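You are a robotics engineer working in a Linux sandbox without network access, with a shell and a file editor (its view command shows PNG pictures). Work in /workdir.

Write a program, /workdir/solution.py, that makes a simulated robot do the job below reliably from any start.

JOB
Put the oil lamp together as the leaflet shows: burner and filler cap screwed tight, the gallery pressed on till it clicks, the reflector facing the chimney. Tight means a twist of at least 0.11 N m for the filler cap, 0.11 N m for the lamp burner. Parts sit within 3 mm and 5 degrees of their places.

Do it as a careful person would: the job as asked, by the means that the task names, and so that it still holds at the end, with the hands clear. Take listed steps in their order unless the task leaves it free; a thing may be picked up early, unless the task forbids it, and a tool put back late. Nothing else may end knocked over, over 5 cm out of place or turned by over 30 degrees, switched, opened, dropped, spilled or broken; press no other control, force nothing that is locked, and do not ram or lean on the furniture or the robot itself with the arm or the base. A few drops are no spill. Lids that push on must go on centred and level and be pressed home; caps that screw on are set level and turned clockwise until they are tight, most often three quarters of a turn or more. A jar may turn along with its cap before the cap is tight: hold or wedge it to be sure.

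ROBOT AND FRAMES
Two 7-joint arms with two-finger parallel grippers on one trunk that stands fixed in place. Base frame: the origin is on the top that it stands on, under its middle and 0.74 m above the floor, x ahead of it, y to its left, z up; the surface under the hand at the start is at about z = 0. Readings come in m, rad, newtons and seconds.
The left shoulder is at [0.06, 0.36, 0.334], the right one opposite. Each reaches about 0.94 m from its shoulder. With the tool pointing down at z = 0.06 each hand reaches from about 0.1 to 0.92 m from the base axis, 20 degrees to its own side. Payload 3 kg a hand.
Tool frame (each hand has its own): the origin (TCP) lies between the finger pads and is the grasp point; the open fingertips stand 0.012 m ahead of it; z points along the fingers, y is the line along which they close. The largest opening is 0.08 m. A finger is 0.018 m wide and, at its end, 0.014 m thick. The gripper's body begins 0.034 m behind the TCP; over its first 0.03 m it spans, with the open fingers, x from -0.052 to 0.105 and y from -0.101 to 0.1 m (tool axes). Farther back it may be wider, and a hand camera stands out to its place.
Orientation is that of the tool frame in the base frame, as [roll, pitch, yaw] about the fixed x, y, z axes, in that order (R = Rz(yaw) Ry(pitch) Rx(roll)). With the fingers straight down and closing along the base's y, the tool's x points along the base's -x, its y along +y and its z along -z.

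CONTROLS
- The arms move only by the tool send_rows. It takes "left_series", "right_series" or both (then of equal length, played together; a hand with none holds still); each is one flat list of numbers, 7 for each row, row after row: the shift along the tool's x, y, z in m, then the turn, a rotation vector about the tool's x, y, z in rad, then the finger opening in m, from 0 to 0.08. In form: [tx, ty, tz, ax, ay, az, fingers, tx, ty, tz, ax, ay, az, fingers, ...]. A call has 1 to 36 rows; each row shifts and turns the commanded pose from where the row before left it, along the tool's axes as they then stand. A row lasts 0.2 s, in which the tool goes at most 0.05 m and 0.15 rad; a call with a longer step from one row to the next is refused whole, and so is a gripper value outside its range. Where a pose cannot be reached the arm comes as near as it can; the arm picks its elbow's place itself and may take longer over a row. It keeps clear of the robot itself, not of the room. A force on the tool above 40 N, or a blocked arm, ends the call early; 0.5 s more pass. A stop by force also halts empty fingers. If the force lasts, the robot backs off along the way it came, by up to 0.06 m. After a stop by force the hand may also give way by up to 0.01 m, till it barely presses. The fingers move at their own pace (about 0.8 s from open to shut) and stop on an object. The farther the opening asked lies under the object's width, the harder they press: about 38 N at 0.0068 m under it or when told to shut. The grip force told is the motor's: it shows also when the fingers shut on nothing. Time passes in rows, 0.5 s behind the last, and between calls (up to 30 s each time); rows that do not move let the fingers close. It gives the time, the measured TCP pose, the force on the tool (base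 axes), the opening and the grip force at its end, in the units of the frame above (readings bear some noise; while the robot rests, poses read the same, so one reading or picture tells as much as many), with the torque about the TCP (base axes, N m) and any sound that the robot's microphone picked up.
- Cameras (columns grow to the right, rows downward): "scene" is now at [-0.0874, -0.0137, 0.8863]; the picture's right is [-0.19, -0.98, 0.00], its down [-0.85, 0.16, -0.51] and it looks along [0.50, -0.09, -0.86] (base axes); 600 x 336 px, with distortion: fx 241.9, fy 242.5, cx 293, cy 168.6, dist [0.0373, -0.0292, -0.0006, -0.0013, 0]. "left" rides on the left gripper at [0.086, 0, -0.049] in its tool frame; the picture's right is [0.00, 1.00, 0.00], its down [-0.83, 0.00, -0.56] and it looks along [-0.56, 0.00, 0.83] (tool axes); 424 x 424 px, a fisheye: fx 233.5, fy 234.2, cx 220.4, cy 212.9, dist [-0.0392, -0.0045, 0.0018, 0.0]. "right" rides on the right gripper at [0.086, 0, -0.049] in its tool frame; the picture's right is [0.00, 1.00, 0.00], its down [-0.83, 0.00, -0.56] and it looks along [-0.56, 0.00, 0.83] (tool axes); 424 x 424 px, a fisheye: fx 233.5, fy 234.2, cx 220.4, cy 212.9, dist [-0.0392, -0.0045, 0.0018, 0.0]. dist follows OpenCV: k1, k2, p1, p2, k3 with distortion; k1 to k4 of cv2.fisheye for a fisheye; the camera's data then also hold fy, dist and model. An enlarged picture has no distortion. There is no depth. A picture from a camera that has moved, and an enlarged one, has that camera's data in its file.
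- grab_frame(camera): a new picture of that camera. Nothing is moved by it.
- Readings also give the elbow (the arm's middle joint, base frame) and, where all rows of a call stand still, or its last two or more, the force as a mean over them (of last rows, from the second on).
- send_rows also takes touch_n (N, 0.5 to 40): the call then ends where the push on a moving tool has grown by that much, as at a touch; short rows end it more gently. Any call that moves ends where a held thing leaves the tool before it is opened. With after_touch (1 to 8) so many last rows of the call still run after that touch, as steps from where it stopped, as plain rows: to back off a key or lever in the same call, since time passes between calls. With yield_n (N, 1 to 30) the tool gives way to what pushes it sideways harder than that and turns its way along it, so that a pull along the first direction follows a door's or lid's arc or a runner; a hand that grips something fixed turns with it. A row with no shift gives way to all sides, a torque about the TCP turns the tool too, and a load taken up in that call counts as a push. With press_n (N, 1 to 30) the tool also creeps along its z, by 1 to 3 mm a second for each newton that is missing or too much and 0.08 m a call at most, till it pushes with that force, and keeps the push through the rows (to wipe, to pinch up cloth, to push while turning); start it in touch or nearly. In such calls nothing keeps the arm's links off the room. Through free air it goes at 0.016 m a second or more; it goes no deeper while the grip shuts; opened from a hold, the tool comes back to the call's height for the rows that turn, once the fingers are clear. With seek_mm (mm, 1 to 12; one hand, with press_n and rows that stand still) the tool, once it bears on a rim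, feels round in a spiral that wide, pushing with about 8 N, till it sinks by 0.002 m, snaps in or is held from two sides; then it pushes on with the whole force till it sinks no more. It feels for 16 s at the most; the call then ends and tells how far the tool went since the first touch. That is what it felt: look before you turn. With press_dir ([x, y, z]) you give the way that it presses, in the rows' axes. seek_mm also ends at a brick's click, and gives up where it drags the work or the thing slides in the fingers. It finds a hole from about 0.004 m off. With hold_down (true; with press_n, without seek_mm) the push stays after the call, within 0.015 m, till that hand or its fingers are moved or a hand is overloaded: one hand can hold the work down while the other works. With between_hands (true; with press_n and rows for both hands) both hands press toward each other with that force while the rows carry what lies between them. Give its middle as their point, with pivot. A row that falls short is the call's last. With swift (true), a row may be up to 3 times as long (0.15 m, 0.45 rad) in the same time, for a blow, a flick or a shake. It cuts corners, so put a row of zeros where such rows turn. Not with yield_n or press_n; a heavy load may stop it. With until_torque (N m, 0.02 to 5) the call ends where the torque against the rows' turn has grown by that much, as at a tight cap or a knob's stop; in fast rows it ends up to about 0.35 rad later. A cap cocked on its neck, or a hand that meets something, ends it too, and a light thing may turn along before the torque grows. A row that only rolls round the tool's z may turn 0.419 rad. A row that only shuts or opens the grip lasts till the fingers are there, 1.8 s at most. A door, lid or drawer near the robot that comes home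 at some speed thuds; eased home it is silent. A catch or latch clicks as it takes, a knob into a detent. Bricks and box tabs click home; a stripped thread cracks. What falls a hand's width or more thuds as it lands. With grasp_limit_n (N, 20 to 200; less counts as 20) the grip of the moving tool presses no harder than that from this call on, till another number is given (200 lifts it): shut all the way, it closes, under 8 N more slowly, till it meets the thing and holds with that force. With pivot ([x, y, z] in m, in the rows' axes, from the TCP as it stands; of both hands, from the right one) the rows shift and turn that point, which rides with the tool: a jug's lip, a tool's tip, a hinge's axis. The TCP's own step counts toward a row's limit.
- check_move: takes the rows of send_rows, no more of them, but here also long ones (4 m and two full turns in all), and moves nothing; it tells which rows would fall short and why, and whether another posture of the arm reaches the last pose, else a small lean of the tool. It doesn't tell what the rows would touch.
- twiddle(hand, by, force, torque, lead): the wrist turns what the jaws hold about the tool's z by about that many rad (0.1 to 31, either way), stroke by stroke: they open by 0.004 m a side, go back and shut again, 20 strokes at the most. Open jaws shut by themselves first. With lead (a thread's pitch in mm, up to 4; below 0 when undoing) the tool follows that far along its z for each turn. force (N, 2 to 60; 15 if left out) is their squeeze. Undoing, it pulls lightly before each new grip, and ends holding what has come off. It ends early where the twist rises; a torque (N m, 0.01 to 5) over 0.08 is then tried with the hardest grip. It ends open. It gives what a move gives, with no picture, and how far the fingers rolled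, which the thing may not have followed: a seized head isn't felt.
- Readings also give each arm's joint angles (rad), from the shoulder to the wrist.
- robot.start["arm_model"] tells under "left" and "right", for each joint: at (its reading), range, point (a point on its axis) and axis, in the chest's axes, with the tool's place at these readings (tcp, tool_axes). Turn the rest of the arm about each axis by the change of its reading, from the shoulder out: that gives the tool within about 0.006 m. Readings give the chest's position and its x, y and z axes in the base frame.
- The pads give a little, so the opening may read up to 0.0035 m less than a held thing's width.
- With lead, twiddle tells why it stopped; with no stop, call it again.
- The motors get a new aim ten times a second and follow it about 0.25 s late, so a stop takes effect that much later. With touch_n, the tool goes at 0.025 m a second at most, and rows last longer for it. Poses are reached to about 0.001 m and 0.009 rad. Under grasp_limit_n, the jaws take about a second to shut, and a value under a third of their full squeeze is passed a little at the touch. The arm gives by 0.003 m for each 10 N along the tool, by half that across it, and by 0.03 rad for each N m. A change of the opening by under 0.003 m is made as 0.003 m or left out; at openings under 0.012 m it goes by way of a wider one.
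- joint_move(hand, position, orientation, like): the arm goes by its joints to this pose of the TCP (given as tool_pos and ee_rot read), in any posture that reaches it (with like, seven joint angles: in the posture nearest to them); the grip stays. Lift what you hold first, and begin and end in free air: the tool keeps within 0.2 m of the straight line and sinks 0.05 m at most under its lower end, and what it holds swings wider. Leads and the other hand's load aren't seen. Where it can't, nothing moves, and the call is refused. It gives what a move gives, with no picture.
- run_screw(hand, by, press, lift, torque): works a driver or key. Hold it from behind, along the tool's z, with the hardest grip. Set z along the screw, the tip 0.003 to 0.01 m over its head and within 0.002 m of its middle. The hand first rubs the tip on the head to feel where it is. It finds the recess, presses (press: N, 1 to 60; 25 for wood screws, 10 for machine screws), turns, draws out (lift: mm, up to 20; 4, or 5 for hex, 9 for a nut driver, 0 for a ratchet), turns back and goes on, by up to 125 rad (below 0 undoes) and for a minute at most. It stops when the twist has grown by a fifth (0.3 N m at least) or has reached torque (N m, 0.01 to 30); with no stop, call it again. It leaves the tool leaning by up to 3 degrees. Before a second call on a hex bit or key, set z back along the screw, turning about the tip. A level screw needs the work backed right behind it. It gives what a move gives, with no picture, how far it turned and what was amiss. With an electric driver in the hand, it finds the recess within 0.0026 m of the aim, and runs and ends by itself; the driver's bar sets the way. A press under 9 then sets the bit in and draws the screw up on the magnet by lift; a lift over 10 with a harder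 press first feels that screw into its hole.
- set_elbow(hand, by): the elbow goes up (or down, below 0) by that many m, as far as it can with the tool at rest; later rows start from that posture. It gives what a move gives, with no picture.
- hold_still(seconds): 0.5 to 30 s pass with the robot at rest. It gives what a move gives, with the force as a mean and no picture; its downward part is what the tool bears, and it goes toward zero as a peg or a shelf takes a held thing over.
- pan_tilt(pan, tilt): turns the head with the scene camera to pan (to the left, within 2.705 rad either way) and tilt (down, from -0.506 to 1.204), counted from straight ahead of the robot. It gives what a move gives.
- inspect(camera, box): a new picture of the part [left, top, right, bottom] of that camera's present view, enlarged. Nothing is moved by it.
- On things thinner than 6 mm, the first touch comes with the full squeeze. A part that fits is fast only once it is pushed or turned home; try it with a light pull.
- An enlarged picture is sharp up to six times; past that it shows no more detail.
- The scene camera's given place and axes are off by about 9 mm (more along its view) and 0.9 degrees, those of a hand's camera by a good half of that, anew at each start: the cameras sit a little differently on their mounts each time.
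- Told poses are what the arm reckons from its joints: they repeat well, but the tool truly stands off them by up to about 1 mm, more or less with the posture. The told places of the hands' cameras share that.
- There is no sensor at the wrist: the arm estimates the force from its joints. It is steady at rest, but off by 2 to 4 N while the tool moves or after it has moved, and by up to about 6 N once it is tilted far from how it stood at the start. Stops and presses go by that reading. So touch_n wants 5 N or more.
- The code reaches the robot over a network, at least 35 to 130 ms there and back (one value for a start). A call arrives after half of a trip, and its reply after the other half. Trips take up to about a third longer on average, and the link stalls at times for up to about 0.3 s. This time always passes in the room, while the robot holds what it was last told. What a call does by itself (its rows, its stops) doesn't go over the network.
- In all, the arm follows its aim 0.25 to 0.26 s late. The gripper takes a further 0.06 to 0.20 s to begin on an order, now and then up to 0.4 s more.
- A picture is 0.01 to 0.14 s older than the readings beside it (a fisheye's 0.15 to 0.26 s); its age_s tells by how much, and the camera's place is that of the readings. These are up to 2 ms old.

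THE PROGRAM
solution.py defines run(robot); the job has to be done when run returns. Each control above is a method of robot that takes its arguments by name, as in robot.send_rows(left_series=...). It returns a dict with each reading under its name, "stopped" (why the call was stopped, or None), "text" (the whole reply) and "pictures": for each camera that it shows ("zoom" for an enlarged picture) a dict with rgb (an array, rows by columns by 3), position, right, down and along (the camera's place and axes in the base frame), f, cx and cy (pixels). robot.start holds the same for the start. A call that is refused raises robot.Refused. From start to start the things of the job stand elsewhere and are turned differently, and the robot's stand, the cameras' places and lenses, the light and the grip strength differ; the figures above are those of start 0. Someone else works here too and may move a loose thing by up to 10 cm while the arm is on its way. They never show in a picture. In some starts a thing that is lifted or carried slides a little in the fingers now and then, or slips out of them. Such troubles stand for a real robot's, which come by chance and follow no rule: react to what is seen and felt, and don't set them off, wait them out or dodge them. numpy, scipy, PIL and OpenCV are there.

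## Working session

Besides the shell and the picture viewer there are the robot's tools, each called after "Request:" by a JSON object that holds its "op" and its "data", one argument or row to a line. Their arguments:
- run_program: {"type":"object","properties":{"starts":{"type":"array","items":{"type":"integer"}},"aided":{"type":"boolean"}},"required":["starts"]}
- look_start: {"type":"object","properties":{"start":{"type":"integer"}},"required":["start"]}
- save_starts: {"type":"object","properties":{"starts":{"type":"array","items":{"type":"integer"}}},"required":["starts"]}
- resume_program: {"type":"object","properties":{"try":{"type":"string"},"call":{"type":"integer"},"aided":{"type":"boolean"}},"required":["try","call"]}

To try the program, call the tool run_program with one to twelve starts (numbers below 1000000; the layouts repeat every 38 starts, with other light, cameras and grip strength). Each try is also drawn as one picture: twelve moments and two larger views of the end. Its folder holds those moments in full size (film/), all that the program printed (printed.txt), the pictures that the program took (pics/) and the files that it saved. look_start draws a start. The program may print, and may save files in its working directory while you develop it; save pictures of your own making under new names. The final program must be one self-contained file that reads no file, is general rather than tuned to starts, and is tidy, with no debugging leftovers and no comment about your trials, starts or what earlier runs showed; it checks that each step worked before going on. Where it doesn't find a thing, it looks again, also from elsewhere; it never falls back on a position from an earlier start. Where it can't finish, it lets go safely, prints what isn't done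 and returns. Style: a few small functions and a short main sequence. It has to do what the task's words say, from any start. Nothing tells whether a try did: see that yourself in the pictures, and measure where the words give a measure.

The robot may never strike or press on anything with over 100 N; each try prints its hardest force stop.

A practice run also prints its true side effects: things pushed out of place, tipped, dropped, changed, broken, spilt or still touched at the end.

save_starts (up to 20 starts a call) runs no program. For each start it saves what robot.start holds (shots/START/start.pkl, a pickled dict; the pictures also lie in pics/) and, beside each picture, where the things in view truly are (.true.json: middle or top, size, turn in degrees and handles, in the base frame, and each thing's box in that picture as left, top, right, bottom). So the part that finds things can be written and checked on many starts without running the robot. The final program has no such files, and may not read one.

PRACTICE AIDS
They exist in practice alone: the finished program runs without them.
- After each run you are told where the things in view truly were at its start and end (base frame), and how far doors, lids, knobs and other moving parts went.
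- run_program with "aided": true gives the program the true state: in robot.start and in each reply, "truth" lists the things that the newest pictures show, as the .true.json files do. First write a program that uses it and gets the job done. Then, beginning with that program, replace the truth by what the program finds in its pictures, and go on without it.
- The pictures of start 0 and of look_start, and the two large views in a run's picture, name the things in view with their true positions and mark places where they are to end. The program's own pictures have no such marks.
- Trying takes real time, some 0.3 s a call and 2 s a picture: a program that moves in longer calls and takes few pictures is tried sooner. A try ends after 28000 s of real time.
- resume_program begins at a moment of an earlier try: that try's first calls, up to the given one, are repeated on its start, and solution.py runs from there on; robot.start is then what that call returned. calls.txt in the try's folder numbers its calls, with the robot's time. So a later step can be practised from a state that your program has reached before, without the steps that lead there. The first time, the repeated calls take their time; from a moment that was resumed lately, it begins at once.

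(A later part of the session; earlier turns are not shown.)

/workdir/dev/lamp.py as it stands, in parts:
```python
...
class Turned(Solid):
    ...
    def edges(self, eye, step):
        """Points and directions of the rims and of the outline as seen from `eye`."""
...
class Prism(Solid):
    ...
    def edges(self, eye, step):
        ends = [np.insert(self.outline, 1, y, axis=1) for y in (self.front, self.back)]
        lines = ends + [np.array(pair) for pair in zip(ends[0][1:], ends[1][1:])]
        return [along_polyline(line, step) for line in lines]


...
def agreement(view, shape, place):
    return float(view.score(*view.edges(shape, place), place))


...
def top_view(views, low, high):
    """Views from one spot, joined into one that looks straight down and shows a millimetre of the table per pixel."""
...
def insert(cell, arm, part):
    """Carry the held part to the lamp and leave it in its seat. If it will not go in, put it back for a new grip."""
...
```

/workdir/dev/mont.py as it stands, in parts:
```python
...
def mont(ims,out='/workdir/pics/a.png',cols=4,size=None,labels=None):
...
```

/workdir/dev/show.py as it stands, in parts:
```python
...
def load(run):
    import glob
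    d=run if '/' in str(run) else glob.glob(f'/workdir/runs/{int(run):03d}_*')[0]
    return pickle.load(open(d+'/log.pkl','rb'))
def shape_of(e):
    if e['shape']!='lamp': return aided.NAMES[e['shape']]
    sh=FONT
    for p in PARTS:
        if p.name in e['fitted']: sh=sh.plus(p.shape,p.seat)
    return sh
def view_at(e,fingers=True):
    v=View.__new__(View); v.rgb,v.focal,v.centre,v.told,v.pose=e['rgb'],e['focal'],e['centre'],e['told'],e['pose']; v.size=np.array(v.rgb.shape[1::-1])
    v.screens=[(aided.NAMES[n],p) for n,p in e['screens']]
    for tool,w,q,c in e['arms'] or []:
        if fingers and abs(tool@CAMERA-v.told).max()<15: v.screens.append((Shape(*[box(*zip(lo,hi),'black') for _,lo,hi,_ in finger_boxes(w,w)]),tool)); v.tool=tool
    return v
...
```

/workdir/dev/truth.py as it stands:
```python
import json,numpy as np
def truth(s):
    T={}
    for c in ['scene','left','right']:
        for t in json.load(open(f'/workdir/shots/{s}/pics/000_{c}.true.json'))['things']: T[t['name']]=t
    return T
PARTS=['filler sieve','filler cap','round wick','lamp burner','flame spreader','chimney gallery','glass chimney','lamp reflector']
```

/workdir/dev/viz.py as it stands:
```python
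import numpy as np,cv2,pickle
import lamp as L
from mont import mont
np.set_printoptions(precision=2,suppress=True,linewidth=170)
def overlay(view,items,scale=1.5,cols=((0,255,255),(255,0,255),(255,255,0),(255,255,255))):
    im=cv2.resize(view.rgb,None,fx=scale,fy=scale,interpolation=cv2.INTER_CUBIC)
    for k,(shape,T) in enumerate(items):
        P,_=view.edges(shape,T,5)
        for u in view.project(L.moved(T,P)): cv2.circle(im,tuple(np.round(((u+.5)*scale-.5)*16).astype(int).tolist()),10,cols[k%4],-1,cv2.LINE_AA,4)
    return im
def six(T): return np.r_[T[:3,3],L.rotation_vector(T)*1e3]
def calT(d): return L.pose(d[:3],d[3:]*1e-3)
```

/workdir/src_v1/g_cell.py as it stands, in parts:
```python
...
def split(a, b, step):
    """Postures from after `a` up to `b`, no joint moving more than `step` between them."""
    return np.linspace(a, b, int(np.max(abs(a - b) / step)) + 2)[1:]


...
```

```bash
cd /workdir && tail -70 runs/021_start125/out.txt | cut -c1-200
```

```text
  fitted [ 0.37 -0.28 -0.89  2.78 12.22 -0.  ] 0.69 T[172.0, -117.0, 102.0, 89.0]
  @ 396
chimney left cost 0.17 tilt 0.6 [ 0.84  0.75  0.4   1.41  0.36  1.15 -1.9 ] 631.8
  loose [ 265.67 -320.74   -0.03    0.      0.      0.  ] [-3.45 -1.09] 0.46 T[264.0, -320.0, 75.0, 0.0]
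  other [0. 0. 1.] 0.46 0.19
  grip 40.5
  held 0 ([0.7, -0.0, 0.3, 0.9], 0.53) ([0.9, 0.0, 0.3, 0.6], 0.51) ([0.5, 0.0, 0.5, 4.6], 0.52)
  mouth [ 0.59 -0.49  0.12  0.    0.    2.43] 0.77
  held 0 ([-0.4, -0.1, 0.1, -1.4], 0.52) ([0.3, 0.0, -0.0, -0.2], 0.52) ([-2.1, -0.0, 0.8, 13.9], 0.53)
  @ 413
  over [ 0.12 -0.07 36.75]
  in 417 [ 0.12 -0.07 -1.  ] [ 2.6 -1.4  2.1] False
  mouth [ 0.17 -0.42  0.41  0.    0.    5.72] 0.6
  held 0 ([0.0, 0.1, 0.1, -0.7], 0.52) ([-0.0, 0.1, 0.1, -0.3], 0.52) ([0.0, 0.1, 0.1, -1.3], 0.52)
  down [-0.39  0.33 -0.68]
  @ 422
  mouth [ 0.02  0.88 -0.1   0.    0.   -4.45] 0.71
  fitted [-0.02  0.04 -0.45  6.38 -2.66 -0.  ] 0.71 T[172.0, -116.0, 169.0, 94.0]
  @ 424
reflector right cost 0.1 tilt 0.75 [ 0.97  0.31 -0.16  1.95 -0.48  1.45 -0.6 ] 674.6
  block 0.87 0.34 T[476.0, -89.0, 18.0, 0.0]
  loose [  476.42   -90.48     3.91    10.99   -12.18 -1541.06] [ 2.96 -0.75] 0.56 T[473.0, -89.0, 97.0, 4.0]
  grip 4.1
  held 0 ([-0.5, 0.4, -0.0, -0.6], 0.65) ([-1.1, 0.3, -1.1, -0.3], 0.67) ([-0.3, 0.4, -0.1, -25.1], 0.68)
  mouth [-0.  0. -0.  0.  0. -0.] 0.0
reflector: the lamp is not where it was seen
  locate ['oil lamp font'] [ 173.89 -116.69    0.  ] 701.6
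  found oil lamp font [ 174.04 -116.58   -0.12] 1.0 1.47
  held 0 ([-0.8, 0.1, -0.1, -0.7], 0.63) ([-1.5, 0.1, 0.5, -0.4], 0.65) ([-0.8, 0.1, -0.1, -25.0], 0.66)
  mouth [ 0. -0.  0.  0.  0. -0.] 0.0
reflector: the lamp is not where it was seen
  locate ['oil lamp font'] [ 174.04 -116.58   -0.  ] 737.0
  REFUSED right [-1.2  -0.25  0.    0.95  0.    2.6  -0.2 ] [ 147.07 -583.95  789.14]
  found oil lamp font [ 174.04 -116.6    -0.11] 1.0 1.47
  REFUSED right [ 0.15 -0.18 -0.15  1.68 -0.19  2.06 -0.28] [ 458.12 -406.67  546.38]
  held 0 ([-0.4, 0.0, 0.0, -0.5], 0.61) ([-1.8, 0.1, 0.1, -0.5], 0.65) ([-0.3, 0.0, -0.2, -53.2], 0.67)
  mouth [-0.  0. -0.  0.  0. -0.] 0.0
reflector: the lamp is not where it was seen
  locate ['oil lamp font'] [ 174.04 -116.6    -0.  ] 774.8
  found oil lamp font [ 173.96 -116.56   -0.12] 1.0 1.47
  REFUSED right [ 0.15 -0.18 -0.15  1.68 -0.19  2.06 -0.28] [ 457.92 -405.47  546.7 ]
  held 1 ([-0.2, 0.0, 0.0, -0.3], 0.57) ([-2.1, -0.0, -1.1, -0.6], 0.65) ([-0.1, 0.0, -0.8, -64.6], 0.67)
  mouth [-0.  0. -0.  0.  0.  0.] 0.0
reflector: the lamp is not where it was seen
  locate ['oil lamp font'] [ 173.96 -116.56   -0.  ] 812.9
  REFUSED right [-1.2  -0.25  0.    0.95  0.    2.6  -0.2 ] [ 147.07 -583.95  789.14]
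  found oil lamp font [ 174.12 -116.74   -0.13] 1.0 1.47
  held 0 ([-0.7, 0.0, -0.1, -0.6], 0.62) ([-1.0, 0.0, -0.1, -0.3], 0.63) ([-0.4, 0.0, -0.2, -25.4], 0.65)
  mouth [ 0. -0.  0.  0.  0. -0.] 0.0
reflector: the lamp is not where it was seen
  locate ['oil lamp font'] [ 174.12 -116.74   -0.  ] 849.3
  REFUSED right [-1.2  -0.25  0.    0.95  0.    2.6  -0.2 ] [ 147.07 -583.95  789.14]
  found oil lamp font [ 174.03 -116.61   -0.15] 1.0 1.47
  REFUSED right [-0.44 -0.22  0.43  1.69 -0.13  2.03 -0.35] [ 457.7  -378.76  551.62]
  held 0 ([-0.4, 0.0, 0.0, -0.4], 0.61) ([-1.2, -0.0, -0.8, -0.3], 0.64) ([-0.6, -0.0, -0.8, -29.1], 0.65)
  mouth [-0.99 -0.7   0.    0.    0.   -0.76] 0.98
  held 0 ([-1.3, 0.1, -0.1, -1.0], 0.6) ([-1.7, 0.1, -0.1, -0.2], 0.61) ([-0.8, 0.1, -0.1, -36.3], 0.62)
  @ 534
  over [-0.72  0.9  39.94]
  in 538 [-0.72  0.9   2.  ] [ 0.4 -1.6  0.7] False
  mouth [-0.71 -1.38 -0.    0.    0.   -0.68] 0.18
reflector: the lamp is not where it was seen
  over [-0.83 -1.4  39.79]
  in 546 [-0.81 -1.   29.21] [ 1.2 -1.7  0. ] True
  seek 547 [ 0.23 -0.83 26.22] [-0.2 -0.6  4. ] 
  in 548 [-0.23 -1.32 25.98] [ 0.  -1.4 -1.8] True
  seek 549 [ 1.65  0.99 24.66] [-0.9  3.1  7.3] 
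  in 550 [ 1.45  1.15 24.78] [-0.1 -0.6  1.6] True
  seek 551 [ 5.13  1.01 18.97] [ 0.3 -0.3  5.8] 
Not done: reflector
```

```bash
cd /workdir/dev && cat > /tmp/c.py <<'E'
from show import *
import glob
for d in sorted(glob.glob('/workdir/runs/021_*')):
    LOG,T=load(d); out=[]
    for i,e in enumerate(LOG):
        if e['tag']=='close':
            v=view_at(e); sh=shape_of(e)
            out.append(f"{len(e['fitted'])}:{len(v.edges(sh,e['place'])[0])}/{agreement(v,sh,e['place']):.2f}")
    print(d[-3:],' '.join(out[-26:]))
E
PYTHONPATH=. python3 /tmp/c.py; cat d1.py; head -40 ../runs/021_start151/out.txt | cut -c1-170
```

```text
from viz import *
import aided,glob,time,sys
from show import *
import lamp
class R:
    class Refused(Exception): pass
runs=sorted(glob.glob('/workdir/runs/020*')+glob.glob('/workdir/runs/017*')+glob.glob('/workdir/runs/016*'))
def cell0():
    r=R(); r.start=pickle.load(open('/workdir/shots/0/start.pkl','rb')); return Cell(r)
if __name__=='__main__':
  ims=[]
  for k in eval(sys.argv[1]):
    r=runs[k]; LOG,T=load(r); V=[view_at(e,False) for e in LOG if e['tag'] in('A','tile','scene','Ascene')][:13]
    if not V: continue
    v=top_view(V,np.array([-40,-700]),np.array([1250,700])); W=aided.places(T); c=cell0(); out=[]; t=time.time()
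    def hook(view,sh,p,merit,free):
        if not free: return
        e='?' if sh not in W else f"{norm((p-W[sh])[:2,3]):.0f}"
        if sh in W and sh not in ROUND: a=(heading(p)-heading(W[sh])); m=np.pi*(1+(sh in(FONT,REFLECTOR))); e+=f"/{np.degrees((a+m/2)%m-m/2):.0f}d"
        if p[2,2]<.9: e+='L'
        out.append(f"{aided.KEY[sh].split()[-1][:4]} {e} {merit:.2f}"+(f"({aided.STATE['other']:.2f})" if merit<1 and sh in HOLDERS else ''))
    lamp.found_hook=hook; find_things(c,v,c.sighted); print(k,r[-3:],[aided.KEY[s] for s in c.missing()],' | '.join(out),round(time.time()-t),flush=True)
    if len(sys.argv)>2:
        m=colour_masks(v.rgb); im=v.rgb//3
        for col,cc in dict(red=(255,0,0),brass=(255,255,0),wood=(200,120,60),steel=(200,200,200),glass=(0,120,255)).items(): im[m[col]>0]=cc
        v.screens=[]; ims+=[cv2.resize(x,None,fx=.6,fy=.6,interpolation=cv2.INTER_AREA) for x in (overlay(v,list(c.places.items()),1),im)]
  if ims: mont(ims,cols=2)
  locate ['lamp leaflet', 'oil lamp font', 'slotted block', 'lamp reflector', 'lamp parts rack', 'round wick', 'glass chimney', 'lamp burner', 'chimney gallery', 'filler 
  found glass chimney [ 266.49 -280.1     0.01] 1.0 1.45
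  found filler sieve [251.11 298.26  -0.  ] 1.0 1.16
cal [ 1.88  1.38 -9.29  3.18 -1.14 -2.24] [ 276.08   37.     -0.02    0.      0.   1001.22] [0.89, 0.84, 0.85, 0.76]
cal [-0.75 -4.52 -4.62 -1.87  1.31  2.28] [ 276.86   37.37   -0.      0.      0.   1004.67] [0.86, 0.83, 0.84, 0.84]
  locate ['filler sieve'] None 79.7
  found filler sieve [251.31 298.45  -0.  ] 1.0 1.16
  found filler sieve [1070.06  -24.31   10.73] 0.0 0.91
  found filler sieve [1124.25 -445.4    10.75] 0.0 0.88
  locate ['filler sieve'] [130.   0.   0.] 91.8
  locate ['filler sieve'] [330.   0.   0.] 107.9
  locate ['filler sieve'] [530.   0.   0.] 110.8
  locate ['filler sieve'] [130. 240.   0.] 114.0
  found filler sieve [265.04 295.56   0.  ] 1.0 1.11
  locate ['filler sieve'] [330. 240.   0.] 119.0
  found filler sieve [278.8  295.27  -0.  ] 1.0 1.29
  @ 85
filler sieve: there is no clear way to grip it
filler sieve: there is no clear way to grip it
filler sieve: there is no clear way to grip it
filler sieve: there is no clear way to grip it
filler sieve: there is no clear way to grip it
filler sieve: there is no clear way to grip it
Not done: filler sieve, filler cap, wick, burner, flame spreader, gallery, chimney, reflectorTraceback (most recent call last):
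  File "/tmp/c.py", line 1, in <module>
    from show import *
  File "/workdir/dev/show.py", line 1, in <module>
    from viz import *
  File "/workdir/dev/viz.py", line 1, in <module>
    import numpy as np,cv2,pickle
ModuleNotFoundError: No module named 'cv2'
```

```bash
cd /workdir/dev && echo "PP=$PYTHONPATH"; PYTHONPATH=.:$PYTHONPATH python3 /tmp/c.py; grep -i sieve ../alltruth.txt | sed -n '38p;27p;12p;4p;1p' | cut -c1-250
```

```text
114 4:720/0.60 4:617/0.67 4:692/0.64 4:750/0.70 4:746/0.71 4:741/0.76 4:740/0.77 4:842/0.81 4:938/0.80 4:579/0.79 5:880/0.79 5:759/0.77 5:398/0.66 6:973/0.72 6:1251/0.49 6:1299/0.39 6:1220/0.51 6:1299/0.40 6:1227/0.51 6:1291/0.39 6:1262/0.51 6:1294/0.40 6:1224/0.53 6:1298/0.40 6:1239/0.50 6:1283/0.40
117 2:665/0.82 2:384/0.69 3:618/0.84 3:709/0.77 3:249/0.66 4:806/0.66 4:820/0.66 4:822/0.66 4:793/0.70 4:785/0.72 4:812/0.77 4:814/0.78 4:826/0.78 4:886/0.83 4:1023/0.83 4:539/0.74 5:953/0.81 5:866/0.81 5:447/0.75 6:1027/0.76 6:1024/0.75 6:1063/0.60 7:1024/0.64 7:576/0.67 7:612/0.63 8:743/0.60
125 4:888/0.63 4:588/0.67 4:673/0.62 4:653/0.61 4:598/0.64 4:560/0.75 4:622/0.78 4:637/0.77 4:592/0.73 4:1017/0.76 4:1054/0.82 4:545/0.80 5:1038/0.79 5:765/0.78 5:469/0.76 6:897/0.74 6:987/0.77 6:998/0.60 7:703/0.70 7:0/0.00 7:0/0.00 7:0/0.00 7:0/0.00 7:0/0.00 7:60/0.98 7:6/0.18
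133 4:913/0.60 4:667/0.57 4:560/0.60 4:661/0.56 4:561/0.57 4:577/0.51 4:610/0.59 4:739/0.73 4:1020/0.79 4:482/0.80 5:979/0.75 5:711/0.81 5:435/0.76 6:921/0.72 6:1185/0.54 6:1131/0.35 6:1186/0.56 6:1143/0.38 6:1214/0.55 6:1152/0.39 6:1162/0.65 6:1102/0.46 7:1326/0.57 7:636/0.68 7:580/0.67 8:719/0.62
136 0:456/0.92 0:285/0.77 1:276/0.88
138 4:646/0.62 4:654/0.61 4:652/0.60 4:651/0.63 4:693/0.65 4:680/0.64 4:691/0.66 4:671/0.68 4:613/0.70 4:614/0.75 4:644/0.79 4:672/0.78 4:859/0.78 4:1044/0.80 4:561/0.81 5:978/0.79 5:542/0.81 5:335/0.83 6:970/0.83 6:1291/0.71 6:1241/0.49 7:1148/0.57 7:260/0.30 7:159/0.61 7:75/0.91 8:1192/0.69
140 
151 
    filler sieve [0.33, 0.34, 0.011] [0.022, 0.022, 0.022] -90.0 0 [0.0, 0.022] {}
    filler sieve [0.145, 0.255, 0.011] [0.022, 0.022, 0.022] 114.0 0 [0.0, 0.022] {}
    filler sieve [0.076, 0.22, 0.011] [0.022, 0.022, 0.022] 88.0 0 [0.0, 0.022] {}
    filler sieve [0.234, 0.426, 0.011] [0.022, 0.022, 0.022] 67.0 0 [0.0, 0.022] {}
```

```bash
cd /workdir/dev && python3 - <<'E'
import truth
for s in (37,26,11,3,0):
    T=truth.truth(s); print(s,'; '.join(f"{k.split()[-1]} {[round(1000*x) for x in t['centre']]} {t['yaw']}" for k,t in T.items()))
print(truth.truth(37)['filler sieve'])
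E
python3 show.py /workdir/runs/021_start151; python3 - <<'E'
import sys; sys.path.insert(0,'/workdir/dev')
from show import *
LOG,T=load('/workdir/runs/021_start151')
V=[view_at(e,False) for e in LOG if e['tag']=='A'][:13]
v=top_view(V,np.array([150,180]),np.array([400,430])); ims=[cv2.resize(v.rgb,None,fx=2,fy=2)]
for e in [e for e in LOG if e['tag']=='hand'][-2:]:
    w=top_view([view_at(e,False)],np.array([150,180]),np.array([400,430])); ims.append(cv2.resize(w.rgb,None,fx=2,fy=2))
mont(ims,cols=3)
E
```

```text
37 font [265, 33, 56] 58.0; sieve [269, 297, 9] -52.0; wick [316, 347, 45] -82.0; spreader [406, 241, 14] -155.0; chimney [263, -274, 75] 36.0; reflector [404, -254, 97] -86.0; cap [434, 164, 13] 153.0; burner [157, 195, 22] 2.0; gallery [169, -144, 13] 18.0; leaflet [644, 72, 133] -83.0; rack [326, 277, 8] -82.0; block [408, -254, 18] -86.0
26 font [207, 157, 56] 156.0; sieve [198, 316, 11] 82.0; wick [387, 413, 45] -68.0; spreader [305, 362, 14] 45.0; chimney [155, -186, 75] 38.0; reflector [442, -123, 97] -73.0; cap [426, 84, 13] 148.0; burner [255, 442, 22] 33.0; gallery [175, -10, 13] -105.0; rack [414, 348, 8] -68.0; block [445, -122, 18] -73.0; leaflet [611, 166, 133] -89.0
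11 font [178, -105, 56] -80.0; sieve [76, 220, 11] 88.0; wick [340, 286, 45] -120.0; spreader [444, 61, 14] -63.0; chimney [264, -320, 75] 17.0; reflector [473, -89, 97] -88.0; cap [128, 201, 13] 178.0; burner [464, 292, 22] 93.0; gallery [348, 28, 13] -114.0; leaflet [659, 178, 133] -86.0; block [476, -89, 18] -88.0
3 font [300, 0, 56] -129.0; sieve [145, 255, 11] 114.0; wick [270, 351, 45] -86.0; chimney [194, -265, 75] 44.0; reflector [360, -233, 97] -113.0; cap [451, 286, 13] 166.0; burner [43, 128, 22] 130.0; gallery [424, -383, 13] 138.0; leaflet [569, -74, 133] -93.0; block [363, -234, 18] -113.0; rack [275, 282, 8] -86.0
0 font [204, -143, 56] -4.0; sieve [330, 340, 11] -90.0; wick [462, 148, 45] -91.0; spreader [298, 13, 14] -99.0; chimney [333, -447, 75] 83.0; reflector [311, -307, 97] -85.0; cap [410, -93, 13] -134.0; burner [350, 45, 22] -83.0; gallery [435, -236, 13] 94.0; rack [461, 78, 8] -91.0; leaflet [673, -159, 133] -92.0; block [314, -306, 18] -85.0
{'name': 'filler sieve', 'centre': [0.269, 0.297, 0.009], 'size': [0.022, 0.022, 0.022], 'yaw': -52.0, 'tilt': 73, 'foot_top_z': [-0.006, 0.025]}
0:A/lamp@18 1:A/lamp@18 2:A/lamp@18 3:A/lamp@18 4:A/lamp@18 5:A/lamp@18 6:A/lamp@18 7:A/lamp@18 8:A/lamp@18 9:A/lamp@18 10:A/lamp@18 11:A/lamp@18 12:A/lamp@18 13:cal/font@23 14:cal/font@27 15:cal/font@30 16:cal/font@33 17:cal/font@40 18:cal/font@43 19:cal/font@46 20:cal/font@49 21:A/lamp@68 22:A/lamp@68 23:A/lamp@68 24:A/lamp@68 25:A/lamp@68 26:A/lamp@68 27:A/lamp@68 28:A/lamp@68 29:A/lamp@68 30:A/lamp@68 31:A/lamp@68 32:A/lamp@68 33:A/lamp@68 34:hand/lamp@73 35:hand/lamp@76 36:hand/lamp@79 37:hand/lamp@82 38:hand/lamp@85
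```

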